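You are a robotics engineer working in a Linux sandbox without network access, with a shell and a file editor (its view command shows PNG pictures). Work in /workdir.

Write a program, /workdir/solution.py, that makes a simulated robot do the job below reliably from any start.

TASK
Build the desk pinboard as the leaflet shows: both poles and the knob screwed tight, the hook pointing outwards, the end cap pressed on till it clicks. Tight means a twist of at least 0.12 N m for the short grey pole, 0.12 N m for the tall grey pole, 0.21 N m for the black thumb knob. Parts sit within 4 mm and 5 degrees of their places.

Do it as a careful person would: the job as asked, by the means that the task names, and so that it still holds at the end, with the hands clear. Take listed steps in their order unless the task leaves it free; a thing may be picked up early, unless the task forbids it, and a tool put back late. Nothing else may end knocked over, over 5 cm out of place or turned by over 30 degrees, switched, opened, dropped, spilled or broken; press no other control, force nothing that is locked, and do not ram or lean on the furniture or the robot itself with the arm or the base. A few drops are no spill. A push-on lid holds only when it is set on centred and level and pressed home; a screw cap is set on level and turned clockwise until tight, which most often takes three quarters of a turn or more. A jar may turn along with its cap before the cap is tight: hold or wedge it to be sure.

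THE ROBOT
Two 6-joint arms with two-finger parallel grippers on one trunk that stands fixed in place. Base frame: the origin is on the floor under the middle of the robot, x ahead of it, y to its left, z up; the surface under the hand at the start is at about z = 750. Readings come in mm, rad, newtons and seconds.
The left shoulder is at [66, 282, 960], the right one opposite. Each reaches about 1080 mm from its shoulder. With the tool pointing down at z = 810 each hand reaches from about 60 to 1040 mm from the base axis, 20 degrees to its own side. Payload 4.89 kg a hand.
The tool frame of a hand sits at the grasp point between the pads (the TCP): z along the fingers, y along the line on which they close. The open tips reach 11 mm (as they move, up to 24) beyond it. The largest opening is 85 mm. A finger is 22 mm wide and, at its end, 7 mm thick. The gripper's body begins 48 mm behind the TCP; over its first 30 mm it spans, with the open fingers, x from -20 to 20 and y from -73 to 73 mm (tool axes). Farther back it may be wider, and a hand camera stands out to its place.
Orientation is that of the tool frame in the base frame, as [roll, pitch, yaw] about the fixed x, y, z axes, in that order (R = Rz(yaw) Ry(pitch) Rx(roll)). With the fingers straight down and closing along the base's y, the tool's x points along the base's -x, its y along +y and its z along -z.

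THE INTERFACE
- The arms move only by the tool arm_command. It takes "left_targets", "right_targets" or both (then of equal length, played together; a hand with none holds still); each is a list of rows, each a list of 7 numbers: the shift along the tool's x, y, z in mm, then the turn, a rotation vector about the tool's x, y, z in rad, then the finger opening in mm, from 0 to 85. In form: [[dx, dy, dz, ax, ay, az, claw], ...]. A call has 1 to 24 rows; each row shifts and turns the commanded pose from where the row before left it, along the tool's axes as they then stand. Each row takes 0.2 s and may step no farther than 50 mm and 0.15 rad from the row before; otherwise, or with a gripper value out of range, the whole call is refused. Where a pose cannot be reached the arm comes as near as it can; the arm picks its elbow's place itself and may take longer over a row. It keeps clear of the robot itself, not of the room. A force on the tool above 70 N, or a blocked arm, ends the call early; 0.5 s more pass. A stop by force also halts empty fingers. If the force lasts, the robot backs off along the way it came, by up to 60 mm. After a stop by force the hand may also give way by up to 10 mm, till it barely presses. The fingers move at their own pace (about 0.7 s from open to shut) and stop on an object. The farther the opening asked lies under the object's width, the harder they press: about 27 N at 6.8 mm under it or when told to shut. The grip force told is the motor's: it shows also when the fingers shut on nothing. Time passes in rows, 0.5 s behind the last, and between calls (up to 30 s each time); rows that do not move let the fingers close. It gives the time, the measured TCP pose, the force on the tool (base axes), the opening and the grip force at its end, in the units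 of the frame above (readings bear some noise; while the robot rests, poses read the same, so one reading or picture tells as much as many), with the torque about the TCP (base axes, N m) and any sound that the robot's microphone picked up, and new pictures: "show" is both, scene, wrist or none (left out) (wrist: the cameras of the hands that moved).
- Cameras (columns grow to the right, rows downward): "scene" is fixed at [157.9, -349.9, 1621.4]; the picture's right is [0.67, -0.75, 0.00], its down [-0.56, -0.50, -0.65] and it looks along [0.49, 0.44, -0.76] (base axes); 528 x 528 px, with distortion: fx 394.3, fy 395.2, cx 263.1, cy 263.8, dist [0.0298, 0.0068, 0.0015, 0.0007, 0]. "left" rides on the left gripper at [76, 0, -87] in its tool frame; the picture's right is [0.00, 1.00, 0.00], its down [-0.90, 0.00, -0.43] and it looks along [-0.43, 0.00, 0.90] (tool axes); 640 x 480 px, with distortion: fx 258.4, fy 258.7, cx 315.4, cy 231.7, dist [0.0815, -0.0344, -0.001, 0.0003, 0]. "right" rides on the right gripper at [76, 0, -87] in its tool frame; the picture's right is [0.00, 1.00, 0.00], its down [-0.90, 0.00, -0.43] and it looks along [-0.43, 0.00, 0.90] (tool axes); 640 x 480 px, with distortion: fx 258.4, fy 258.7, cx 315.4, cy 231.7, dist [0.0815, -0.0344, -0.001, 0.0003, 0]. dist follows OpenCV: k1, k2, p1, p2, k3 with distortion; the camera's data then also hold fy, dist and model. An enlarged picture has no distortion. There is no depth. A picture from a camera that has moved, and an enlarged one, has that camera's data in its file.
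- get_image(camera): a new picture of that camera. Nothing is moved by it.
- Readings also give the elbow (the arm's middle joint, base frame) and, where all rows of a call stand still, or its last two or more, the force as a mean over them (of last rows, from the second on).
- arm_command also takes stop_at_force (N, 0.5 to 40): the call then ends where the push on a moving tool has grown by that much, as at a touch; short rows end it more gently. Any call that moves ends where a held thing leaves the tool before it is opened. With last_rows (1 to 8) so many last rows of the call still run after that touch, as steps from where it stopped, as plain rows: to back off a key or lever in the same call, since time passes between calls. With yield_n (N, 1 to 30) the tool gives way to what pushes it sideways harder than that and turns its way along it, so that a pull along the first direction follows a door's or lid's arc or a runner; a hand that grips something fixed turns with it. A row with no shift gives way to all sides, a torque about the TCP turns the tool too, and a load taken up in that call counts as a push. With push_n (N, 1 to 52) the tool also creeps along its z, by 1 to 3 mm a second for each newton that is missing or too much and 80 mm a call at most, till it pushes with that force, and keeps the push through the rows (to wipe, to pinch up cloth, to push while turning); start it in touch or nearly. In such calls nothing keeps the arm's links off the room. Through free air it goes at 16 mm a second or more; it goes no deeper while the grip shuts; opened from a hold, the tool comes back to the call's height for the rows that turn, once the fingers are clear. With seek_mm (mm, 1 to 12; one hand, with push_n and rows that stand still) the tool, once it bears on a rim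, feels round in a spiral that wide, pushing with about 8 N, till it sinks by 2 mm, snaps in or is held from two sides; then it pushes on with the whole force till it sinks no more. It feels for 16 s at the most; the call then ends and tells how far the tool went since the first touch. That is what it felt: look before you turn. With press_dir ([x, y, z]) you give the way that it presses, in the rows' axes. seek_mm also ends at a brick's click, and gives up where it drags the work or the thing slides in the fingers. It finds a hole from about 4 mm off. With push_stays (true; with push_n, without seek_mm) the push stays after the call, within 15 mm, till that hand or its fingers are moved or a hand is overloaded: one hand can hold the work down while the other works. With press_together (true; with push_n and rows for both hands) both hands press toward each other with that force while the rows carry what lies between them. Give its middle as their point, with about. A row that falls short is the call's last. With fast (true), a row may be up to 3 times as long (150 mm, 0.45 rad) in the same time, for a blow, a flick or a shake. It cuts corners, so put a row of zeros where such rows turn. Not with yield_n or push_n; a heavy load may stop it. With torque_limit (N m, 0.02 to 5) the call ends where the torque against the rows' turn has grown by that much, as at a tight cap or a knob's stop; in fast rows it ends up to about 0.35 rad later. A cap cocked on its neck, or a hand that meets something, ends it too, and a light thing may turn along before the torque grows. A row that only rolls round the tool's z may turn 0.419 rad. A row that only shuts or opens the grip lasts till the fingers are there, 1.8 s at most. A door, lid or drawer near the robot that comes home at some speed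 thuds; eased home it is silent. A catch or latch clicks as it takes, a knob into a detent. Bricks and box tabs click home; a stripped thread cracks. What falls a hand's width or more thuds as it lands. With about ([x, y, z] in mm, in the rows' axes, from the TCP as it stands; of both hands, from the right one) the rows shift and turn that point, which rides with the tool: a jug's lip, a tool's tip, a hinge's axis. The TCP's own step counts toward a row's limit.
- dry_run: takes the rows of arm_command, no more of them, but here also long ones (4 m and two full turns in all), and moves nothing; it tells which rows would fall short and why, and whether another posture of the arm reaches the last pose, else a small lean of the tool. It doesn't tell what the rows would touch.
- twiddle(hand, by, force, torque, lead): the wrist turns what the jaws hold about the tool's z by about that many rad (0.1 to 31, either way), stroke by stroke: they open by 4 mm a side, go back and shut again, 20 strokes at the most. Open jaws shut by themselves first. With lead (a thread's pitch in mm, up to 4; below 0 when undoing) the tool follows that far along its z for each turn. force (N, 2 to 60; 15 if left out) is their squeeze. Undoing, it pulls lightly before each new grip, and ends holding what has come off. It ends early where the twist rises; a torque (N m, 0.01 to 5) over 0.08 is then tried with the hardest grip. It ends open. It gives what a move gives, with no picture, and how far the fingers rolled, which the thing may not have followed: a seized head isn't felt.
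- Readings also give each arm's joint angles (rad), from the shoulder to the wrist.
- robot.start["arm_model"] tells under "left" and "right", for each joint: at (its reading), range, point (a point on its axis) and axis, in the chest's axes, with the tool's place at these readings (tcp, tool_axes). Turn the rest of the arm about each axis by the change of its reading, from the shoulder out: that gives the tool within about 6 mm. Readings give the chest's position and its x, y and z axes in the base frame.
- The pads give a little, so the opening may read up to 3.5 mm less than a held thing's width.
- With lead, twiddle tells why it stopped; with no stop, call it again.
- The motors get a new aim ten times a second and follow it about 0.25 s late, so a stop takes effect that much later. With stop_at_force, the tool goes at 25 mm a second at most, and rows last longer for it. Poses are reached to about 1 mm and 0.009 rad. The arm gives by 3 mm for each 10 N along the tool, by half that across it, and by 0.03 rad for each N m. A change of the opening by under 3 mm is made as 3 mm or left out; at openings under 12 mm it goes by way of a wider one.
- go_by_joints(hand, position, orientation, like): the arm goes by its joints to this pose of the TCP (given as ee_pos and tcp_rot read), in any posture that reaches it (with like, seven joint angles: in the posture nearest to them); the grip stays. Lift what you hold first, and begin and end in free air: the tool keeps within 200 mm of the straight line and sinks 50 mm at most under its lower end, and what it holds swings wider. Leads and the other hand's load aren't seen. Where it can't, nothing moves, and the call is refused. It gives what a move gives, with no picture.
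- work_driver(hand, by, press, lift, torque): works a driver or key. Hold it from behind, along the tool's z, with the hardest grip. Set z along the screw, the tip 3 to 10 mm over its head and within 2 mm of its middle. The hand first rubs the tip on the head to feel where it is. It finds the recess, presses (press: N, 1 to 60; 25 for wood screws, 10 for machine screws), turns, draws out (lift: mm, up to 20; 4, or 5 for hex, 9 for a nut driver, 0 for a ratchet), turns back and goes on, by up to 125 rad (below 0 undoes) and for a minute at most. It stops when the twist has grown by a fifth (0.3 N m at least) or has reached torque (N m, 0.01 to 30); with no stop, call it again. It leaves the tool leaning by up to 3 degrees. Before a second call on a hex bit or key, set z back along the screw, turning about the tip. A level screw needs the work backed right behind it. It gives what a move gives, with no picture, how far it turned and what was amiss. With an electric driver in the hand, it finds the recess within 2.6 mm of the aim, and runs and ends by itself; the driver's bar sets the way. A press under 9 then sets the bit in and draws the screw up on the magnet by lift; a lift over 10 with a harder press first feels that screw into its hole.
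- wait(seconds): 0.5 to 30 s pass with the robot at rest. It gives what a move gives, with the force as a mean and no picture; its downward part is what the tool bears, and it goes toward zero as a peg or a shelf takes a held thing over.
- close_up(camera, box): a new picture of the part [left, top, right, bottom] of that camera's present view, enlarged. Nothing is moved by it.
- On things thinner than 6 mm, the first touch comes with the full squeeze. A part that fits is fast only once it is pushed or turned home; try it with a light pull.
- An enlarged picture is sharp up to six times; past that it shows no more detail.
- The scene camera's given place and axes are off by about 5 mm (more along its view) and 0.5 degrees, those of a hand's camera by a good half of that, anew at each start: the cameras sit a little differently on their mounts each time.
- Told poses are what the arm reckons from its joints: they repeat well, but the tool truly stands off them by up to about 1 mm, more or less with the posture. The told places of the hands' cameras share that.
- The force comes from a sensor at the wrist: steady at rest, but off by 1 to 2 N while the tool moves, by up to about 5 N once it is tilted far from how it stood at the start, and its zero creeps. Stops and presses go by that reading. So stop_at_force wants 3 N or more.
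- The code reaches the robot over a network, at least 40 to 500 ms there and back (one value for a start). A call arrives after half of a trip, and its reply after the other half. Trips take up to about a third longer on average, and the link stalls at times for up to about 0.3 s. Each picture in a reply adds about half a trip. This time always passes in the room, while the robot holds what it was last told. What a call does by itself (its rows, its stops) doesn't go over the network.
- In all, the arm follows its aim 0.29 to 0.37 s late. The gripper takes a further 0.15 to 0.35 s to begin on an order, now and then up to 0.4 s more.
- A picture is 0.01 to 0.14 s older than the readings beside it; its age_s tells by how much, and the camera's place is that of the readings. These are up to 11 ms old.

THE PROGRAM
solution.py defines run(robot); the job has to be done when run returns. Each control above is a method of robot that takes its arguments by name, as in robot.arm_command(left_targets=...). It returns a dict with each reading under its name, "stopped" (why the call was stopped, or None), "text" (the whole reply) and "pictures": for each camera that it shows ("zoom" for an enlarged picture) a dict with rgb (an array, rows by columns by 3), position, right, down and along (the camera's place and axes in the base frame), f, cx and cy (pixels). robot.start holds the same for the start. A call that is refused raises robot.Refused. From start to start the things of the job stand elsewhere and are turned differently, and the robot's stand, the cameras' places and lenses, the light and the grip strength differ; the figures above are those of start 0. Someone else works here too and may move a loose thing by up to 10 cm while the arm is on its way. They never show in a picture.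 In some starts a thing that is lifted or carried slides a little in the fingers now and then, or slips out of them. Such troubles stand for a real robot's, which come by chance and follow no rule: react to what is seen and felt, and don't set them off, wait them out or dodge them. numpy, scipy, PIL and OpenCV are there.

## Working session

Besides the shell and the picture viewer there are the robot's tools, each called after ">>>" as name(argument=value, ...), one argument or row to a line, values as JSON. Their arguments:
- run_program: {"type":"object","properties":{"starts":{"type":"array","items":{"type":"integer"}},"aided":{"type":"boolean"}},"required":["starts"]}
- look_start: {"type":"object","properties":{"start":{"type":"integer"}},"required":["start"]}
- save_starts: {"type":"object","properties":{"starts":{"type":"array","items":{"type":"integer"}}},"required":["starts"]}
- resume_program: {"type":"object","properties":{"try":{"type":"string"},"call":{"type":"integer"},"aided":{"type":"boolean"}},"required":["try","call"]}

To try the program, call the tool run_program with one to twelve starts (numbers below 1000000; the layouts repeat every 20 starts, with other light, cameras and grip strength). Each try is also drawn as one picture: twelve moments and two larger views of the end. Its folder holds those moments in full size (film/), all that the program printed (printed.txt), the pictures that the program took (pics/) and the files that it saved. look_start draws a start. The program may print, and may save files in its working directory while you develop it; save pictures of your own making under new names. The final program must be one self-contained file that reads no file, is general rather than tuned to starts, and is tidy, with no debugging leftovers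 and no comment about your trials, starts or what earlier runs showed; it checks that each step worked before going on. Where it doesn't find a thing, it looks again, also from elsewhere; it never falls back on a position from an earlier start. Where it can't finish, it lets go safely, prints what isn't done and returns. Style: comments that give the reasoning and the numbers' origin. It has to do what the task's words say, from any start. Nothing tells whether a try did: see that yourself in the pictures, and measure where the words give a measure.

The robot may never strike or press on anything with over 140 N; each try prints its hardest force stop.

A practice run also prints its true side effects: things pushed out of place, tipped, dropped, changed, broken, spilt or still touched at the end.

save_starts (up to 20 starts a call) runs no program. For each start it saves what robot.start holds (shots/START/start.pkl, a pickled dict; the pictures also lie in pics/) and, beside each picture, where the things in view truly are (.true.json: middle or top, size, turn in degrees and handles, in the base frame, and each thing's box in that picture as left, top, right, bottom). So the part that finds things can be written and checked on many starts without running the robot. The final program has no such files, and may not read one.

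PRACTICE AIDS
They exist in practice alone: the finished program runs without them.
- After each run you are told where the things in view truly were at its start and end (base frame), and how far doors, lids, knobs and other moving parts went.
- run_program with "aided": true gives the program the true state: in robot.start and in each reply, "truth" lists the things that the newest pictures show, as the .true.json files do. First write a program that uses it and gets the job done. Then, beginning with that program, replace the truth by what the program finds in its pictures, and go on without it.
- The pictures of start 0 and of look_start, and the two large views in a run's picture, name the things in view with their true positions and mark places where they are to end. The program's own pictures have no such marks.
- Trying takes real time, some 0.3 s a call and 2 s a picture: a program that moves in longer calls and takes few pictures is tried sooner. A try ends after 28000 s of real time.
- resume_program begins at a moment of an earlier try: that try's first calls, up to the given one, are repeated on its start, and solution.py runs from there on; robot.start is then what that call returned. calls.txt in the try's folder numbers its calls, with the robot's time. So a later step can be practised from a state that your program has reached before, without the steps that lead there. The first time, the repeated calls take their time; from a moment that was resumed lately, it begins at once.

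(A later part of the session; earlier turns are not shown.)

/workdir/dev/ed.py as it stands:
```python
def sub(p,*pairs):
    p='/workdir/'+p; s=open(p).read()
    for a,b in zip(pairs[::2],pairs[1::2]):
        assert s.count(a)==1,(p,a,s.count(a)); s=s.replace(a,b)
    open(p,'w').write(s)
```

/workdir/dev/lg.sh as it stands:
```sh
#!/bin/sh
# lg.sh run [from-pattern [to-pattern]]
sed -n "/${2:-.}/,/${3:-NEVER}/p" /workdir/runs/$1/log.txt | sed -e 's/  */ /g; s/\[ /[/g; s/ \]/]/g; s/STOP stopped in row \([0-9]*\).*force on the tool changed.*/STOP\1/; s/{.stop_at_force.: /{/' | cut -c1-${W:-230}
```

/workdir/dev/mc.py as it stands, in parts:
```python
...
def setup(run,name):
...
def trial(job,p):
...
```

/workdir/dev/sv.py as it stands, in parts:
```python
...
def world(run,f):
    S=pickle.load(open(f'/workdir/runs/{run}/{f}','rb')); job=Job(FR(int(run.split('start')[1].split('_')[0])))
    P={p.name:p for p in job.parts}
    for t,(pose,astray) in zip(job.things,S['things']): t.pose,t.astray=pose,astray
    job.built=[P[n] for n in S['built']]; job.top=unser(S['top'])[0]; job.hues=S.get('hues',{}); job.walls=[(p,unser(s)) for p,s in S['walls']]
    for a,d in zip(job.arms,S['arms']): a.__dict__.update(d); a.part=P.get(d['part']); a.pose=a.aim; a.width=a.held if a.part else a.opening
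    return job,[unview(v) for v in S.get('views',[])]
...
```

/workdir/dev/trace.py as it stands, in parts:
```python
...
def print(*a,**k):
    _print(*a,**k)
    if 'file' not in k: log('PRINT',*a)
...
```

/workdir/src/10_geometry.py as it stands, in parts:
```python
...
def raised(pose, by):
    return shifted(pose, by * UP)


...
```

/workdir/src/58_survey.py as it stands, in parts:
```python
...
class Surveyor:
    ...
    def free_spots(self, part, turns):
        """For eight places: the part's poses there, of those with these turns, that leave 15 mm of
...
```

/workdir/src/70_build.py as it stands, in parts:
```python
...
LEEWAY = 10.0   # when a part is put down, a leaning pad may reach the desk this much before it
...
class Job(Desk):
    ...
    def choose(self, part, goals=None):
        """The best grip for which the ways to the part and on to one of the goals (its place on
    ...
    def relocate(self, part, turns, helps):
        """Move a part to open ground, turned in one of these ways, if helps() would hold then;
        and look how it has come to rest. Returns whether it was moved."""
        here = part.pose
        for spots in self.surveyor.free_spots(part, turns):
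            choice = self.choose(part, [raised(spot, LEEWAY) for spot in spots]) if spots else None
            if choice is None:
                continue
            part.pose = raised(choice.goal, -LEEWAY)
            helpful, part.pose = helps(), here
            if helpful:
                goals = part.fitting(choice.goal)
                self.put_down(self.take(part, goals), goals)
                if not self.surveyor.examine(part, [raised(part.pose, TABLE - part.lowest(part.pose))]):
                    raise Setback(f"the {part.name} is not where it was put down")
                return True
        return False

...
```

```bash
cd /workdir && cat src/55_desk.py src/58_survey.py
```

```text
# ======================================================================================
# The desk as the robot knows it, and moving about over it
# ======================================================================================

SEEN = 0.5   # a thing's edges find a support of 0.6 to 1 at its place, under 0.45 elsewhere


def placed(parts):
    """The parts' solids in the pinboard's frame."""
    return [moved(solid, part.place[:3, 3]) for part in parts for solid in part.solids]


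class Desk:
    def __init__(self, robot):
        self.robot = robot
        self.arms = [Arm(robot, "left"), Arm(robot, "right")]
        self.base, self.parts = Thing("base", BASE), kit()
        self.block, self.rest = Thing("pole block", POLE_BLOCK, 2), Thing("panel rest", PANEL_REST, 2)
        self.things = [self.base, *self.parts, self.block, self.rest, *bystanders()]
        self.top, self.walls = None, []
        self.hues = {}    # the desk's, for each hand's camera
        self.built = []   # the parts that are on the pinboard

    def bodies(self, *without):
        for arm in self.arms:
            if arm.part:
                arm.part.pose = arm.pose @ arm.in_hand
        return [thing.body for thing in self.things if thing.pose is not None and thing not in without]

    def obstacles(self, arm, *without):
        other = self.other(arm)
        return self.bodies(arm.part, *without) + self.walls + other.bodies(other.aim, 10)

    def other(self, arm):
        return self.arms[arm is self.arms[0]]

    def to_do(self):
        return [part for part in self.parts if part not in self.built]

    def goal(self, part):
        return self.base.pose @ part.place

    def on_board(self, part):
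        """Whether the part is on its stud or pole, however far down."""
        off = inverse(self.goal(part)) @ part.pose
        return np.linalg.norm(off[:2, 3]) < 4 and off[2, 2] > 0.98 and -4 < off[2, 3] < part.over

    def move_board(self, pose):
        for part in self.built:
            part.pose = pose @ inverse(self.base.pose) @ part.pose
        self.base.pose = pose

    # ---- moving ----

    def way(self, arm, start, goal):
        return clear_way(arm, start, goal, arm.opening, self.obstacles(arm), arm.load())

    def go(self, arm, goal):
        if np.linalg.norm((goal - arm.aim)[:3] * [50, 50, 50, 1]) < 3:
            return
        stops = self.way(arm, arm.aim, goal)
        stopped = "no way is clear" if stops is None else arm.follow(
            way_through(arm, stops, 25 if arm.part else 40) + [goal])
        arm.check_hold()
        if stopped:
            arm.refused.append(goal)
            raise Setback(f"the {arm.hand} arm did not get there: {stopped}")

    def park(self, arm):
        self.go(arm, arm.home)
        if not arm.part and arm.opening < 85:
            arm.grip(85)   # open fingers leave the camera most room

    def park_both(self):
        """One arm may stand in the other's way home, and then goes first."""
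        for arm in sorted(self.arms, key=lambda arm: self.way(arm, arm.aim, arm.home) is None):
            self.park(arm)

    def travel(self, arm, goal, opening=None):
        """Go there with the other arm out of the way, and with the fingers no wider than need be."""
        self.park(self.other(arm))
        if opening is not None and opening < arm.opening:
            arm.grip(opening)
        self.go(arm, goal)
        if opening is not None and opening > arm.opening:
            arm.grip(opening)

    def withdraw(self, arm):
        """Take a hand up, till it and what it holds are out from among the things."""
        for step in range(20):
            room = clearance(arm, arm.aim, arm.opening, self.obstacles(arm), 20.0, arm.load())
            higher = (raised if arm.part or step > 3 else backed)(arm.aim, 15)
            if room[:-1].min() >= 20 or not arm.reaches(higher) or arm.move(higher, 5, stop_at_force=20):
                break
        arm.touching = False

    # ---- measuring ----

    def view(self, arm, points):
        return arm.look(points).behind(self.other(arm).bodies(self.other(arm).pose))

    def fit(self, solids, guess, views, subjects, *spreads, about=None):
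        """Fit the subjects' solids to views in which all other things may hide something.

        Of several spreads, a later and wider one has to do clearly better to be believed.
        """
        views = [view.behind(self.bodies(*subjects)) for view in views]
        fits = [fit(solids, guess, views, spread, about) for spread in spreads]
        return max(enumerate(fits), key=lambda pair: pair[1].support - 0.05 * pair[0])[1]

    def board(self):
        """The pinboard as far as it is built, as one thing. The hook is left out, since it droops."""
        board = Thing("board", BASE + placed(part for part in self.built if part.solids is not HOOK))
        board.pose = self.base.pose
        return board

    def fit_board(self, part, views, rims):
        """Where the views show the board, exactly so at the rims that the part goes over.

        All that is built makes sure that no edge is taken for another. But the parts have up
        to 1 mm of play, so the last word goes to those that the rims belong to.
        """
        about = frame(rims.mean(0))
        everything = [self.base] + [other for other in self.built if other.solids is not HOOK]
        rough = self.fit(self.board().solids, self.base.pose, views, everything,
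                         (5, 5, 3, 0.004, 0.004, 0.02), about=about)
        if rough.support < 0.45:
            raise Setback("the base is not where it was")
        poles = [other for other in self.built if other.solids in POLES]
        carriers, solids = (([self.parts[0]], placed(self.parts[:1])) if part.solids is CUP
                            else ([self.base] + poles, BASE + placed(poles)))
        back = self.base.pose @ inverse(rough.pose)
        exact = self.fit(solids, self.base.pose, [view.moved(back) for view in views], carriers,
                         (1.2, 1.2, 0.6, 0.001, 0.001, 0.005), about=about)
        # Seen end-on, edges hardly tell the board's distance, which the arm knows to 2.5 mm.
        pose, middle = inverse(back) @ exact.pose, rims.mean(0)
        ray = unit(middle - views[0].eye)
        farther = (apply(pose @ inverse(self.base.pose), middle) - middle) @ ray
        return shifted(pose, ray * (np.clip(farther, -2.5, 2.5) - farther))

    def measure(self, arm, thing, guess, *spreads):
        view = self.view(arm, apply(guess, thing.hull.skin(40)))
        return self.fit(thing.solids, guess, [view], [thing], *spreads)

    def measure_loose(self, arm, part):
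        """Look whether a loose part is still where it was, and exactly where."""
        lean = 0.03 if part.solids in POLES + (PANEL,) else 0
        spread = (6, 6, 1, lean, lean, 0.04 * part.yaw_shows(part.pose))
        view = self.view(arm, apply(part.pose, part.hull.skin(40)))
        # The ledge's long edges would also fit if it had been moved lengthwise.
        guesses = [part.pose @ frame((x, 0, 0)) for x in (range(-108, 109, 12) if part.solids is LEDGE else [0])]
        found = max((self.fit(part.solids, guess, [view], [part], spread, about=frame(apply(guess, part.middle)))
                     for guess in guesses), key=lambda found: found.evidence)
        if found.support < SEEN:
            part.astray = True
            raise Setback(f"the {part.name} is no longer where it was")
        part.pose = found.pose

    def sunk(self, part, pose):
        """Whether other things fill a good share of the room that the part would take at this pose."""
        points = apply(pose, np.vstack(list(inner_points(part).values())))
        inside = [solid.distance(apply(inverse(at), points)) < 0
                  for at, solids in self.bodies(part, self.block, self.rest) + self.walls for solid in solids]
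        return np.any(inside, 0).mean() > 0.15

    def make_out(self, part, views):
        """How a part lies that is within about 12 mm of its pose, from close views."""
        x, y, z = part.size
        spread = np.array([12, 12, 12, *np.minimum(16 / np.array([max(y, z), max(x, z), max(x, y)]), 0.27)])
        spread[5] *= not part.round

        def fitted(pose, share):
            return self.fit(part.solids, pose, views, [part], share * spread, about=pose @ frame(part.middle))

        poses = part.lookalikes(part.pose)
        for share in (1, 0.4, 0.2):   # the best guesses get further rounds
            fits = sorted((fitted(pose, share) for pose in poses), key=lambda found: -found.evidence)
            poses = [found.pose for found in fits[:4]]
        if part.mouth is None:
            return fits[0]
        views = [view.behind(self.bodies(part) + self.walls) for view in views]
        ends = [fits[0], fitted(part.upended(poses[0]), 0.25)]   # where neither shows its mouth, the edges decide
        return max(ends, key=lambda found: max(mouth_seen(part, found.pose, views), -0.1))


# ======================================================================================
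# Looking over the whole desk: at the start, and whenever something is not as expected
# ======================================================================================

class Survey:
    """Finds things in a set of views, the large ones first, and updates their poses.

    Colours propose a few places for a thing; its edges decide among them and give its pose.
    What is not found keeps its pose, since it may only be hidden.
    """

    def __init__(self, desk, views, things):
        self.desk, self.views, self.scan = desk, views, Scan(views, desk.top, desk.hues)
        self.found = []
        held = [arm.part for arm in desk.arms]
        loose = [thing for thing in things if thing not in [desk.rest, *desk.built, *held] and not thing.astray]
        for thing in sorted(loose, key=Thing.bulk, reverse=True):
            if thing is desk.base:
                self.find_board()
            elif self.find(thing, [thing]) and thing.solids is PANEL:
                desk.rest.pose = thing.pose @ inverse(IN_HOLDER)

    def find_board(self):
        desk = self.desk
        board = desk.board()
        if self.find(board, [desk.base, *desk.built]):
            desk.move_board(board.pose)

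    def find(self, thing, subjects):
        found = None if thing.pose is None else self.refine(thing, thing.pose, subjects)
        pose = found.pose if found and found.support > SEEN + 0.1 else self.search(thing, subjects)
        if pose is not None:
            thing.pose = pose
            self.scan.explain(thing)
            self.found += subjects
        return pose is not None

    def search(self, thing, subjects):
        """The best pose for a thing that is not plainly where it was; None if there is none."""
        judge, block = self.scan.desk_judge(thing), self.desk.block
        guesses = [] if thing.pose is None else [thing.pose]
        if thing.solids in POLES and block.pose is not None:
            guesses += [block.pose @ frame((x, 0, 0)) @ IN_HOLDER for x in (-32, 32)]
        proposed = [pose for rest in thing.rests for pose in self.scan.candidates(thing, judge, rest)]
        if len(thing.spins) == 1 and thing.solids is not LEAFLET:
            proposed += [thing.reversed(pose) for pose in proposed]

        def colour(pose):
            return judge(pose[None], ring_points(thing, raised(pose, -TABLE)))[0]

        best = (0, None)
        for guess in guesses + sorted(filter(lambda pose: colour(pose) > 0.08, proposed), key=colour, reverse=True):
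            if colour(guess) + 1 < best[0]:
                continue
            found = self.refine(thing, guess, subjects)
            if found.support > SEEN and found.support + colour(found.pose) > best[0]:
                best = (found.support + colour(found.pose), found.pose)
        return best[1]

    def leads(self, part):
        """Where to look closely for a part that is not plainly to be seen, the likeliest place first."""
        desk = self.desk
        leads = [part.pose] if part.pose is not None and desk.on_board(part) else []
        leads += [self.search(part, [part]), *self.scan.leads(part), desk.goal(part)]
        for lead in filter(lambda pose: pose is not None, leads):
            # The colours don't show the gap under a part that lies on something.
            clear = (raised(lead, rise) for rise in range(0, 25, 3) if not desk.sunk(part, raised(lead, rise)))
            yield from islice(clear, 1)

    def refine(self, thing, guess, subjects):
        along = 70 if thing.solids is LEAFLET else 10   # a leaflet's colours hardly tell where it ends
        about = frame(apply(guess, thing.middle), turn(z=math.atan2(guess[1, 2], guess[0, 2])))
        return self.desk.fit(thing.solids, guess, self.views, subjects,
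                             (10, along, 0, 0, 0, 0 if thing.round else 0.06), about=about)


# Ways to fly over the desk: how far short of its back edge, how far shifted to the right, how turned.
FLIGHTS = ((290, 0, 0), (400, 110, 0.6), (220, -110, -0.6))


class Surveyor:
    """Takes the hands' cameras over the desk."""

    def __init__(self, desk):
        self.desk = desk
        self.calibrated = False
        self.scan = None   # the latest

    def find_desk(self):
        """Find the desk's top and the walls, from high up and near the robot."""
        desk, room = self.desk, Box((300, 1200), (-950, 950), (TABLE, TABLE))
        for arm in desk.arms:
            arm.lift(1220 - arm.aim[2, 3], 45)
            arm.move(frame((540, 240 * arm.side, 1220), DOWN), 45)
        views = [desk.view(arm, room.skin(300)) for arm in desk.arms]
        # The task says that the desk lies under the hands at the start.
        scan = Scan(views, room, {}, Box((600, 850), (-600, 550), (TABLE, TABLE)))
        desk.top, desk.hues = scan.desk_top(), {tints.view.hand: tints.hue for tints in scan.tints}
        desk.top.low[1] -= 100   # to the right it runs on, out of sight
        # The desk stands in a corner: walls rise about 20 mm behind its back and its left edge.
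        back, left, far = *(desk.top.high[:2] + 15), 3000
        desk.walls = [(np.eye(4), [Box(*spans)]) for spans in (
            ((desk.top.low[0] - 30, far), (-far, far), (0, TABLE)),
            ((back, far), (-far, far), (0, far)), ((0, far), (left, far), (0, far)))]

    def fly_over(self, arms, flight):
        """Views from these hands, 450 mm over the desk."""
        desk, views = self.desk, []
        back, left = desk.top.high[:2]
        near, aside, yaw = flight
        desk.park_both()
        for arm in arms:
            first, second = (230, 480) if arm.side > 0 else (730, 980)
            stations = [(near, first), (near - 200, first), (near - 200, second), (near, second)]
            stations += [(near, 1230)] * (arm.side < 0)
            for x, y in [(back - dx, left - dy - aside) for dx, dy in stations]:
                pose = pulled_in(arm, frame((x, y, 1200), turn(z=yaw) @ DOWN))
                if clearance(arm, pose, 85, desk.obstacles(arm), 25.0).min() >= 25:
                    desk.go(arm, pose)
                    strip = Box((desk.top.low[0], back), (y - 300, y + 300), (TABLE, TABLE))
                    views.append(desk.view(arm, strip.skin(300)))
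            desk.park(arm)
        return views

    def survey(self, wanted):
        """Bring all poses up to date; look again from elsewhere till the wanted things are found."""
        views = []
        for flight in FLIGHTS:
            views = views[-9:] + self.fly_over([arm for arm in self.desk.arms if not arm.part], flight)
            survey = Survey(self.desk, views, self.desk.things)
            missing = [thing for thing in wanted if thing not in survey.found]
            if self.desk.base not in missing:
                doubtful = [part for part in missing if part.astray or flight is FLIGHTS[-1]]
                traced = [part for part in doubtful if self.examine(part, survey.leads(part))]
                wanted = missing = [part for part in missing if part not in traced]
            self.scan = survey.scan
            self.scan.tints.clear()   # they are large, and only the map of the bare desk is needed again
            if not missing:
                return
        raise Setback("not found: " + ", ".join(thing.name for thing in missing))

    def examine(self, part, leads):
        """Look closely at one lead after the other, till the part is made out; returns whether it is."""
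        desk, best = self.desk, Fit(None, SEEN, 0)
        part.astray = True
        for part.pose in leads:
            found = self.look_closely(part)
            if found and found.support > SEEN and found.evidence > best.evidence and not desk.sunk(part, found.pose):
                best = found
            if best.support > SEEN + 0.15:
                break
        part.pose = best.pose
        if part.pose is None:
            return False
        if part.solids in (SPACER, PANEL):
            part.pose = max([part.pose, part.upended(part.pose)], key=lambda pose: pose[2, 2])
        for rest in part.rests:
            if part.pose[2, 2] > 0.99 and abs(part.pose[2, 3] - TABLE - rest[2, 3]) < 3:
                part.pose, part.astray = frame((*part.pose[:2, 3], TABLE), turn(z=heading(part.pose))) @ rest, False
        return True

    def look_closely(self, part):
        """What a free hand's camera makes of a part at about its pose; None if neither gets there."""
        desk, middle = self.desk, apply(part.pose, part.middle)
        for arm in sorted(desk.arms, key=lambda arm: -arm.side * middle[1]):
            if not arm.part:
                with suppress(Setback):
                    desk.park(desk.other(arm))
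                    return desk.make_out(part, Witness(desk, arm, part, middle[None]).portraits())
        return None

    def calibrate(self):
        """Calibrate both cameras on the ledge, which is large, bright and sharp-edged."""
        desk, ledge = self.desk, self.desk.parts[0]
        # Till then the cameras disagree by some mm, so each looks for the ledge on its own.
        if not any(Survey(desk, self.fly_over([arm], flight), [ledge]).found
                   for flight, arm in product(FLIGHTS, desk.arms)):
            raise Setback("the ledge is not found")
        for arm in desk.arms:
            views = []
            for yaw, aside in ((0, 0), (-1.48, 0), (1.48, 0), (0, 100 * arm.side)):
                x, y, _ = apply(ledge.pose, ledge.middle)
                desk.travel(arm, frame((x, y + aside, 1060), turn(z=yaw) @ DOWN))
                views.append(arm.look(apply(ledge.pose, ledge.hull.skin(300)), 20))
            mount, pose, error = calibrate(LEDGE, ledge.pose, views, arm.mount)
            if not error < 1:
                raise Setback(f"the {arm.hand} camera's views of the ledge do not agree")
            arm.mount, ledge.pose = mount, pose
        self.calibrated = True

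    def free_spots(self, part, turns):
        """For eight places: the part's poses there, of those with these turns, that leave 15 mm of
        bare desk round it. Roomy places come first, near the part and not near a wall."""
        scan = self.scan
        cells = np.indices(scan.bare.shape).reshape(2, -1).T
        places = np.c_[scan.low[:2] + VOXEL * cells, np.full(len(cells), TABLE)]
        bare = (scan.bare > 0.5) & ~hidden(places, 1e6 * UP, self.desk.bodies(part)).reshape(scan.bare.shape)
        room = VOXEL * cv2.distanceTransform(np.uint8(bare), cv2.DIST_L2, 5)
        worth = (np.minimum(room.ravel(), 80) - 0.1 * np.linalg.norm(places - part.pose[:3, 3], axis=1)
                 + 0.2 * np.minimum(self.desk.top.high[:2] - places[:, :2], (150, 250)).sum(1))
        places, points = places[np.argsort(-worth)], skin(part.solids, 12)
        for _ in range(8):
            poses = [part.centred(places[0], axes) for axes in turns]
            yield [raised(pose, TABLE - part.lowest(pose)) for pose in poses
                   if room[scan.cells(apply(pose, points))[:2]].min() > 15]
            places = places[np.linalg.norm(places - places[0], axis=1) > 60]
```

```bash
cd /workdir && cat dev/trace.py dev/drop.py dev/mc.py dev/sv.py dev/sum.sh
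```

```text
# ---- dev tracing
import pickle,time,traceback,sys
LOG=open('log.txt','w')
np.set_printoptions(precision=2,suppress=True,linewidth=200)
def log(*a): print(*a,file=LOG,flush=True)
_print=print
def print(*a,**k):
    _print(*a,**k)
    if 'file' not in k: log('PRINT',*a)
def ps(P): return 'None' if P is None else f"{P[:3,3].round(1)} r{np.degrees(rotvec(P[:3,:3]/np.linalg.norm(P[:3,:3],axis=0))).round(1)}"
N=[0]; JOB=[]; TAG=['start']; QUIET=[0]
def snap(tag,view,*bodies):
    im=view.rgb.copy()
    for pose,solids in bodies:
        for u,v in Edges(view,solids,pose,8).pixels: cv2.circle(im,(int(round(u*16)),int(round(v*16))),14,(255,0,0),-1,cv2.LINE_AA,4)
    N[0]+=1; cv2.imwrite(f'v{N[0]:03d}_{tag}.jpg',im[::-1,::-1,::-1],[1,80])
def st(a,tag):
    r=a.reply; extra=[l[:110] for l in r['text'].split('\n') if not l.startswith(('left_','right_','chest','t:','left j','right j','stopped'))]
    rel='rel '+ps(inverse(JOB[0].goal(a.part))@a.pose@a.in_hand) if a.part else ''
    log(f"    [{tag}] t{r['t']:.0f} p{a.pose[:3,3]} F{a.force} T{np.array(r[a.hand+'_ft_torque'])} w{a.width} {rel} {'STOP '+r['stopped'][:130] if r['stopped'] else ''} {extra or ''}")
def ser(solids): return [(type(s).__name__,s.__dict__) for s in solids]
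def serv(v): return dict(png=cv2.imencode('.png',v.rgb)[1],hand=v.hand,f=v.f,centre=v.centre,told=v.told,pose=v.pose,screens=[(p,ser(s)) for p,s in v.screens])
def hook(cls,name,after=None,before=None):
    f=getattr(cls,name)
    def g(self,*a,**k):
        if before: before(self,*a,**k)
        t=time.process_time(); r=f(self,*a,**k)
        if after: after(self,r,time.process_time()-t,*a,**k)
        return r
    setattr(cls,name,g)
SAID=set()
def a_follow(s,r,dt,poses,**o):
    if r and r[-60:] not in SAID and len(SAID)<6: SAID.add(r[-60:]); log('FULLTEXT',r)
    miss=np.linalg.norm((s.pose-poses[-1])[:3,3])
    if r or 'push_n' in o or miss>3.5 or 'heard' in s.reply['text']: st(s,f'{s.hand} n{len(poses)} {o} miss{miss:.1f}')
hook(Arm,'follow',a_follow)
hook(Arm,'grip',lambda s,r,dt,w:w==0 and st(s,'shut'))
hook(Arm,'weigh',lambda s,r,dt:s.part and log(f"    w {(inverse(JOB[0].goal(s.part))@s.pose@s.in_hand)[:3,3]} F{r[0]} T{r[1]}"))
hook(Arm,'read',lambda s,r,dt,reply:'fingers rolled' in reply['text'] and st(s,'twiddle'))
FITS=[]
def a_fit(s,f,dt,solids,guess,views,subjects,*spreads,about=None):
    fr=sys._getframe(2)
    while fr.f_code.co_name.startswith('<') or fr.f_code.co_name in('fitted','measure'): fr=fr.f_back
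    who=fr.f_code.co_name
    if who=='refine': return
    if who=='fit_board': who='rough' if spreads[0][0]>2 else 'exact'
    rec=(s,f,who,solids,guess,[v.behind(s.bodies(*subjects)) for v in views],subjects,spreads,about)
    if who in('sight','make_out','measure_loose'): FITS.append(rec)
    else: show_fit(*rec)
def show_fit(s,f,who,solids,guess,V,subjects,spreads,about):
    what='board' if subjects[0] is s.base or who=='exact' or len(solids)!=len(subjects[0].solids) or solids[0] is not subjects[0].solids[0] else 'part'
    tag=f"{TAG[0].replace(' ','')}_{who.replace('measure_','')}_{what}"
    d=inverse(about if about is not None else frame(guess[:3,3]))
    log(f'  fit v{N[0]+1} {tag} sup {f.support:.2f} n{f.count} shift',ps(d@f.pose@inverse(guess)@inverse(d)))
    if f.support<.55 or who=='make_out': pickle.dump(dict(solids=ser(solids),guess=guess,views=[serv(v) for v in V],spread=spreads[-1],about=about,fit=tuple(f),part=subjects[0].name,lead=subjects[0].pose,state=state(s)),open(f'f{N[0]+1:03d}_{tag}.pkl','wb'))
    for v in V[:0 if who=='rough' and f.support>.55 else None]: snap(tag,v,(f.pose,solids))
_sight=Witness.sight
def sight(s,*a):
    FITS.clear()
    try: return _sight(s,*a)
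    finally:
        if len(FITS)>1: log('    guesses',*[f'{r[1].support:.2f}/{r[1].evidence:.0f}/z{(r[1].pose-FITS[0][4])[2,3]:.0f}' for r in FITS])
        if FITS: show_fit(*max(FITS,key=lambda r:r[1].evidence))
Witness.sight=sight
_loose=Desk.measure_loose
def measure_loose(s,*a):
    FITS.clear()
    try: return _loose(s,*a)
    finally:
        if FITS: show_fit(*max(FITS,key=lambda r:r[1].evidence))
Desk.measure_loose=measure_loose
def tilt(P): return math.degrees(math.acos(np.clip(P[2,2],-1,1)))
def a_make(s,f,dt,part,views):
    show_fit(*next(r for r in FITS if r[1] is f))
    rival=max([r[1].evidence for r in FITS if r[1].pose[:3,2]@f.pose[:3,2]<.8]+[-99])
    mouth=[round(float(mouth_seen(part,r[1].pose,r[5])),2) for r in FITS if r[1] is f or r is FITS[-1]] if part.mouth else ''
    log(f'  MADE {part.name} lead {apply(part.pose,part.middle).round()} t{tilt(part.pose):.0f} -> {apply(f.pose,part.middle).round()} t{tilt(f.pose):.0f} sup {f.support:.2f} ev {f.evidence:.0f} rival {rival:.0f} mouth {mouth} sunk {s.sunk(part,f.pose)} ({dt:.0f}s)')
hook(Desk,'make_out',a_make,lambda *a:FITS.clear())
hook(Surveyor,'examine',lambda s,r,dt,part,leads:log('EXAMINED',part.name,r,ps(part.pose),'astray',part.astray))
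DUMP=('knob','end cap')
hook(Desk,'fit',a_fit)
def state(job):
    return dict(things=[(t.pose,t.astray) for t in job.things],built=[p.name for p in job.built],top=ser([job.top]),hues=job.hues,walls=[(p,ser(s)) for p,s in job.walls],
        arms=[dict(aim=a.aim,opening=a.opening,mount=a.mount,camera=a.camera,touching=a.touching,in_hand=a.in_hand,part=a.part and a.part.name,held=a.held) for a in job.arms])
def b_survey(s,desk,views,things):
    QUIET[0]=1; pickle.dump(dict(state(desk),views=[serv(v) for v in views]),open(f'survey{N[0]+1:03d}.pkl','wb')); s.old={t:t.pose for t in desk.things}
def a_survey(s,r,dt,desk,views,things):
    QUIET[0]=0
    log(f'SURVEY v{N[0]+1} {dt:.0f}s missing:',[t.name for t in things if t not in s.found+[desk.rest]],'; '.join(f'{t.name} {ps(t.pose)}' for t in s.found if t.astray or s.old[t] is not None and np.linalg.norm((t.pose-s.old[t])[:3,3])>8))
    for v in views: snap('survey',v,*[t.body for t in s.found])
hook(Survey,'__init__',a_survey,b_survey)
hook(Job,'__init__',lambda s,r,dt,robot:JOB.append(s))
hook(Surveyor,'find_desk',lambda s,r,dt:log('desk',s.desk.top.low,s.desk.top.high))
hook(Surveyor,'calibrate',lambda s,r,dt:log('cal',*[ps(a.mount) for a in s.desk.arms]))
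def a_choose(s,r,dt,part,goals=None):
    if sys._getframe(2).f_code.co_name=='take':
        log(f'  choose {part.name}:',r and f'{r.arm.hand} w{r.width} grip {r.grip[:3,3].round()} lean {math.degrees(math.acos(min(1,-r.grip[2,2]))):.0f} roll {r.arm.roll(r.pose@r.grip):.2f} at {r.pose[:3,3].round()}',f'({dt:.1f}s)')
hook(Job,'choose',a_choose)
hook(Job,'hemmed_in',lambda s,r,dt:log('hemmed',[p.name for p in r],f'{dt:.0f}s'))
hook(Job,'put_down',lambda s,r,dt,arm,spots:log('put down',ps(spots[0])))
hook(Witness,'choose_lookouts',lambda s,r,dt,b:log(f'  lookouts {s.arm.hand}',*[((P@s.arm.camera)[:3,3]-s.rims.mean(0)).round() for P in r],f'({dt:.1f}s)'))
hook(Witness,'sight',lambda s,r,dt,*a:log('  SIGHT' if s.desk.other(s.arm).part else '  INSPECT',s.part.name,ps(inverse(s.desk.goal(s.part))@r)))
hook(Fork,'rings',lambda s,r,dt,sp:log(f'  RINGS h{s.height:.0f} shift{s.shift[:2]}',r[0][0],r[0][1],f'{r[1]:.2f} w{s.guide.width}'))
def b_fit_on(s,part):
    TAG[0]=part.name; t=s.robot.wait(seconds=0.5)['t']; log('=====',part.name,f't{t:.0f}')
    f=f'state_{part.name.replace(" ","")}.pkl'
    if not __import__('os').path.exists(f): pickle.dump(dict(state(s),t=t),open(f,'wb'))
hook(Job,'fit_on',None,b_fit_on)
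def b_stand(s,part):
    if part.fallen(): pickle.dump(state(s),open(f'stand{N[0]:03d}.pkl','wb')); log('STAND UP',part.name,f'stand{N[0]:03d}')
hook(Job,'stand_up',None,b_stand)
hook(Job,'relocate',lambda s,r,dt,part,turns,helps:log('relocate',part.name,len(turns),r,f'{dt:.0f}s'))
hook(Job,'regrip',None,lambda s,p:log('  REGRIP'))
def a_build(s,r,dt):
    for p in s.parts[5:6]: s.built.remove(p); s.inspect(p); s.built.append(p)
hook(Job,'build',a_build)
hook(Job,'finish',None,lambda s:log('FINISH',f"t{s.arms[0].reply['t']:.0f} cpu{time.process_time():.0f}"))


# ---- dev: let go of parts on purpose, to practise the recovery
DROP=set(); SLIDE=set(); RNG=[]; ROWS=(3,24); NDROP=3
def plan_drops(s,r,dt,robot):
    RNG.append(np.random.default_rng(int(np.asarray(robot.start['pictures']['left']['rgb'],np.int64).sum())))
    names=list(RNG[0].permutation(['short pole','tall pole','spacer','hook','end cap','knob','cup','shelf']))
    DROP.update(names[:NDROP]); SLIDE.update([n for n in names[NDROP:] if n in('short pole','tall pole','spacer','cup')][:1]); log('PLAN drop',DROP,'slide',SLIDE)
hook(Job,'__init__',plan_drops)
_close=Job.close_round; SL=[0]
def close_round(s,arm,pose,width,part):
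    if part.name in SLIDE and sys._getframe(1).f_code.co_name=='take' and not part.fallen():
        SLIDE.clear(); SL[0]=RNG[0].uniform(8,17); log(f'  FAKE SLIDE {SL[0]:.0f}'); pose=raised(pose,SL[0])
    return _close(s,arm,pose,width,part)
Job.close_round=close_round
def a_take(s,arm,dt,part,goals=None):
    arm.in_hand=inverse(arm.pose)@raised(arm.pose@arm.in_hand,SL[0]); SL[0]=0
hook(Job,'take',a_take)
_rows=Arm.rows
def rows(self,poses):
    cmd=_rows(self,poses)
    if self.part and self.part.name in DROP and getattr(self,'count',None) is None:
        DROP.discard(self.part.name); self.count=int(RNG[0].integers(*ROWS)); log(f'  DROP {self.part.name} at row {self.count}')
    if not self.part: self.count=None
    for row in cmd[self.hand+'_targets']:
        if getattr(self,'count',None) is None: break
        self.count-=1
        if self.count<=0: row[6]=min(self.held+5,85.)
        if self.count==0: log('  DROPPED at',self.aim[:3,3].round())
    return cmd
Arm.rows=rows
_follow=Arm.follow
def follow(self,poses,**o):
    if getattr(self,'count',None) is None and not (self.part and self.part.name in DROP): return _follow(self,poses,**o)
    for k in range(0,len(poses),8):
        r=_follow(self,poses[k:k+8],**o)
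        if self.count is not None and self.count<=0:
            self.count=None; self.robot.wait(seconds=1); _follow(self,[self.aim]*3); return 'the held thing left the tool'
        if r: return r
Arm.follow=follow
# mc.py SEED COUNT [part names] : random fallen poses, is there a way on?
from sv import *
import os,types
def tilt(P): return math.degrees(math.acos(np.clip(P[2,2],-1,1)))
def d(c): return f"{c.arm.hand[0]} w{c.width:.0f}/{c.opening:.0f} take{180-tilt(c.pose@c.grip):.0f} put{180-tilt(c.goal@c.grip):.0f} ->{c.goal[:2,3].round()} t{tilt(c.goal):.0f}"
RUNS=sorted(r.split('/')[-1] for r in glob.glob('/workdir/runs/03[678]*') if os.path.exists(r+'/state_cup.pkl'))
def bare_scan(run):
    f=f'/tmp/bare_{run}.pkl'
    if not os.path.exists(f):
        s=sorted(glob.glob(f'/workdir/runs/{run}/survey*.pkl'))[1]
        job,V=world(run,os.path.basename(s)); S=Scan(V,job.top,job.hues); pickle.dump((S.low,S.size,S.bare),open(f,'wb'))
    S=object.__new__(Scan); S.low,S.size,S.bare=pickle.load(open(f,'rb')); return S
def setup(run,name):
    first,_=world(run,'state_ledge.pkl'); job,_=world(run,f'state_{name.replace(" ","")}.pkl'); S=bare_scan(run)
    cells=np.indices(S.bare.shape).reshape(2,-1).T; places=np.c_[S.low[:2]+VOXEL*cells,np.full(len(cells),TABLE)]
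    gone=[first.parts[k].body for k,p in enumerate(job.parts) if p in job.built or p.name==name]
    under=hidden(places,1e6*UP,gone).reshape(S.bare.shape)
    S.bare=np.maximum(S.bare,cv2.dilate(np.uint8(under),np.ones((7,7)))*(job.top.distance(places)<1).reshape(S.bare.shape))
    job.surveyor.scan=S
    for a in job.arms: a.aim=a.pose=a.home; a.opening=a.width=85.
    return job,next(p for p in job.parts if p.name==name)
def free(job,p,P):
    pts=apply(P,skin(p.solids,4)); m=apply(P,p.middle)
    return job.top.low[0]+5<m[0] and gaps(pts,np.zeros(len(pts)),job.bodies(p)+job.walls[1:],5.).min()>0.2
def sample(job,p,rng):
    while True:
        a,b=apply(p.pose,p.middle),apply(job.goal(p),p.middle)
        at=a+(b-a)*rng.uniform()**2+rng.normal(0,50,3)
        tips={'end cap':[turn(y=1.7),turn(y=math.pi)],'knob':[turn(y=.9),turn(y=math.pi),turn(y=1.57)],'hook':[turn(x=1.57),turn(x=-1.57)],'panel':[turn(x=math.pi/2)]}.get(p.name,[turn(y=math.pi/2)])
        P=p.centred(at,turn(z=rng.uniform(0,6.28))@tips[rng.integers(len(tips))]); P=raised(P,TABLE-p.lowest(P))
        if not free(job,p,P): continue
        way=turn(z=rng.uniform(0,6.28))[:,0]
        for k in range(int(rng.exponential(30)) if p.name!='panel' else 0):
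            if not free(job,p,shifted(P,2*way)): return P,'touch'
            P=shifted(P,2*way)
        return P,'free'
def trial(job,p):
    out=[]
    def take(part,goals):
        c=job.choose(part,goals); out.append(d(c)); return c
    def put_down(c,goals): p.pose=raised(c.goal,-LEEWAY)
    job.take,job.put_down=take,put_down; job.surveyor.examine=lambda *a:True
    try:
        job.stand_up(p); c=job.choose(p); out.append('FINAL '+(d(c) if c else 'NONE'))
    except Setback as e: out.append('FAIL')
    return ' | '.join(out)
if __name__=='__main__':
    seed,count=map(int,sys.argv[1:3]); names=sys.argv[3].split(',') if len(sys.argv)>3 else ['short pole','tall pole','spacer','hook','end cap','knob','cup']
    for k in range(seed,seed+count):
        rng=np.random.default_rng(k); run=RUNS[rng.integers(len(RUNS))]; name=names[k%len(names)]
        job,p=setup(run,name); p.pose,how=sample(job,p,rng); p.astray=True; t0=time.time()
        pts=apply(p.pose,skin(p.solids,4)); near=sorted((round(float(gaps(pts,np.zeros(len(pts)),[t.body],99.).min())),t.name) for t in job.things if t is not p and t.pose is not None)[:2]
        m=apply(p.pose,p.middle); head=f'{k} {run[4:]} {name} t{tilt(p.pose):.0f} {how} {near} walls{(job.top.high[:2]-m[:2]).round()}'
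        print(head,'::',trial(job,p),f'{time.time()-t0:.0f}s',flush=True)
# sv.py RUN IDX [names]  : replay a dumped survey, verbose for the named things
from ld import *
from sd import FR
import time,re
def unview(v):
    o=object.__new__(View); o.rgb=cv2.imdecode(v['png'],-1); o.hand=v.get('hand') or ('left' if v['told'][1,3]>0 else 'right'); o.f=v['f']; o.centre=v['centre']; o.told=v['told']; o.pose=v['pose']; o.screens=[(p,unser(s)) for p,s in v['screens']]; o._slopes={}; return o
def world(run,f):
    S=pickle.load(open(f'/workdir/runs/{run}/{f}','rb')); job=Job(FR(int(run.split('start')[1].split('_')[0])))
    P={p.name:p for p in job.parts}
    for t,(pose,astray) in zip(job.things,S['things']): t.pose,t.astray=pose,astray
    job.built=[P[n] for n in S['built']]; job.top=unser(S['top'])[0]; job.hues=S.get('hues',{}); job.walls=[(p,unser(s)) for p,s in S['walls']]
    for a,d in zip(job.arms,S['arms']): a.__dict__.update(d); a.part=P.get(d['part']); a.pose=a.aim; a.width=a.held if a.part else a.opening
    return job,[unview(v) for v in S.get('views',[])]
if __name__=='__main__':
    job,V=world(sys.argv[1],f'survey{int(sys.argv[2]):03d}.pkl'); WANT=sys.argv[3].split(',') if len(sys.argv)>3 else []
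    _r=Survey.refine; last={}
    def refine(s,t,g,u):
        f=_r(s,t,g,u)
        if t.name in WANT:
            judge=s.scan.judge(t); col=lambda P:judge(P[None],ring_points(t,raised(P,-750)))[0]
            print('  ',t.name,g[:3,3].round(),round(math.degrees(heading(g))),f'col {col(g):.2f} -> ',ps(f.pose),f'{f.support:.2f} n{f.count} col {col(f.pose):.2f}'); last.setdefault(t,(f.pose,t.solids))
        return f
    Survey.refine=refine
    t0=time.time(); S=Survey(job,V,job.things); print('missing',[t.name for t in job.things if t not in S.found],f'{time.time()-t0:.0f}s')
    ims=[]
    for v in V:
        im=v.rgb.copy()
        for P,So in [t.body for t in S.found]: im=draw(v,So,P,im,(0,255,0))
        for t,(P,So) in last.items(): im=draw(v,So,P,im)
        ims.append(im)
    mont(ims,3,sc=.75)
#!/bin/sh
# sum.sh RUNPREFIX : the gist of each log
for r in /workdir/runs/$1*; do echo "--- $(basename $r) sights $(grep -c SIGHT $r/log.txt) $(grep FINISH $r/log.txt)"; W=${W:-150} sh /workdir/dev/lg.sh $(basename $r) | grep -E 'PRINT Set|PRINT Giv|MADE|STAND|relocate|DROP|SLIDE|fell short|Traceback' ; done
```

```bash
cd /workdir && PYTHONPATH=dev python - <<'E'
from ed import sub
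sub('src/70_build.py','''        here = part.pose
        for spots in self.surveyor.free_spots(part, turns):
''','''        here = part.pose
        if self.choose(part, [raised(here, LEEWAY)]) is None:
            return False
        for spots in self.surveyor.free_spots(part, turns):
''')
E
./build.sh; cat dev/ld.py; cat dev/t17.py; cat > dev/t23.py <<'E'
from mc import *
run=[r for r in os.listdir('/workdir/runs') if r.startswith('038') and '124' in r][0]
job,_=world(run,'stand174.pkl'); p=next(p for p in job.parts if p.name=='end cap')
j2,_=setup(run,'end cap'); job.surveyor.scan=j2.surveyor.scan
for a in job.arms: a.aim=a.pose=a.home; a.opening=a.width=85.
t0=time.time(); print(trial(job,p),time.time()-t0)
E
cd dev && python t23.py
```

```text
from lib import *
def unser(L):
    out=[]
    for n,d in L:
        o=object.__new__(globals()[n]); o.__dict__.update(d); out.append(o)
    return out
def load(run,n):
    f=glob.glob(f'/workdir/runs/{run}/f{n:03d}_*.pkl')[0]; d=pickle.load(open(f,'rb'))
    vs=[]
    for v in d['views']:
        o=object.__new__(View); o.rgb=cv2.imdecode(v['png'],-1); o.f=v['f']; o.centre=v['centre']; o.told=v['told']; o.pose=v['pose']; o.screens=[(p,unser(s)) for p,s in v['screens']]; o._slopes={}
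        vs.append(o)
    d['views']=vs; d['solids']=unser(d['solids']); d['fit']=Fit(*d['fit']); return d
def ps(P): return f"{P[:3,3]} r{np.degrees(rotvec(P[:3,:3]))}"
from t16 import *
from sd import FR
def first(run):
    n=int(run.split('start')[1]); job=Job(FR(n)); V=[]
    fs=sorted(glob.glob(f'/workdir/runs/{run}/pics/*_zoom.json'))[:2]
    for f,arm in zip(fs,job.arms):
        v=rawview(run,int(f.split('/')[-1][:3])); v.hand=arm.hand; o=job.other(arm)
        v.screens=[(frame((540,240*arm.side,1220),DOWN),gripper(85))]+o.bodies(frame((540,240*o.side,1220),DOWN)); V.append(v)
    return V,Scan(V,Box((300,1200),(-950,950),(TABLE,TABLE)),{},Box((600,850),(-600,550),(TABLE,TABLE)))
if __name__=='__main__':
    V,S=first(sys.argv[1]); t=S.desk_top(); print(t.low,t.high)
    b=cv2.resize(np.uint8(255*S.bare)[::-1,::-1],None,fx=2.6,fy=2.6)
    top=np.hstack([v.rgb[::-1,::-1,::-1] for v in V]); im=np.zeros((480+b.shape[0],1280,3),np.uint8); im[:480]=top; im[480:,:b.shape[1]]=b[...,None]
    cv2.imwrite('/workdir/pics/a.png',im)
FAIL 5.158323049545288
```

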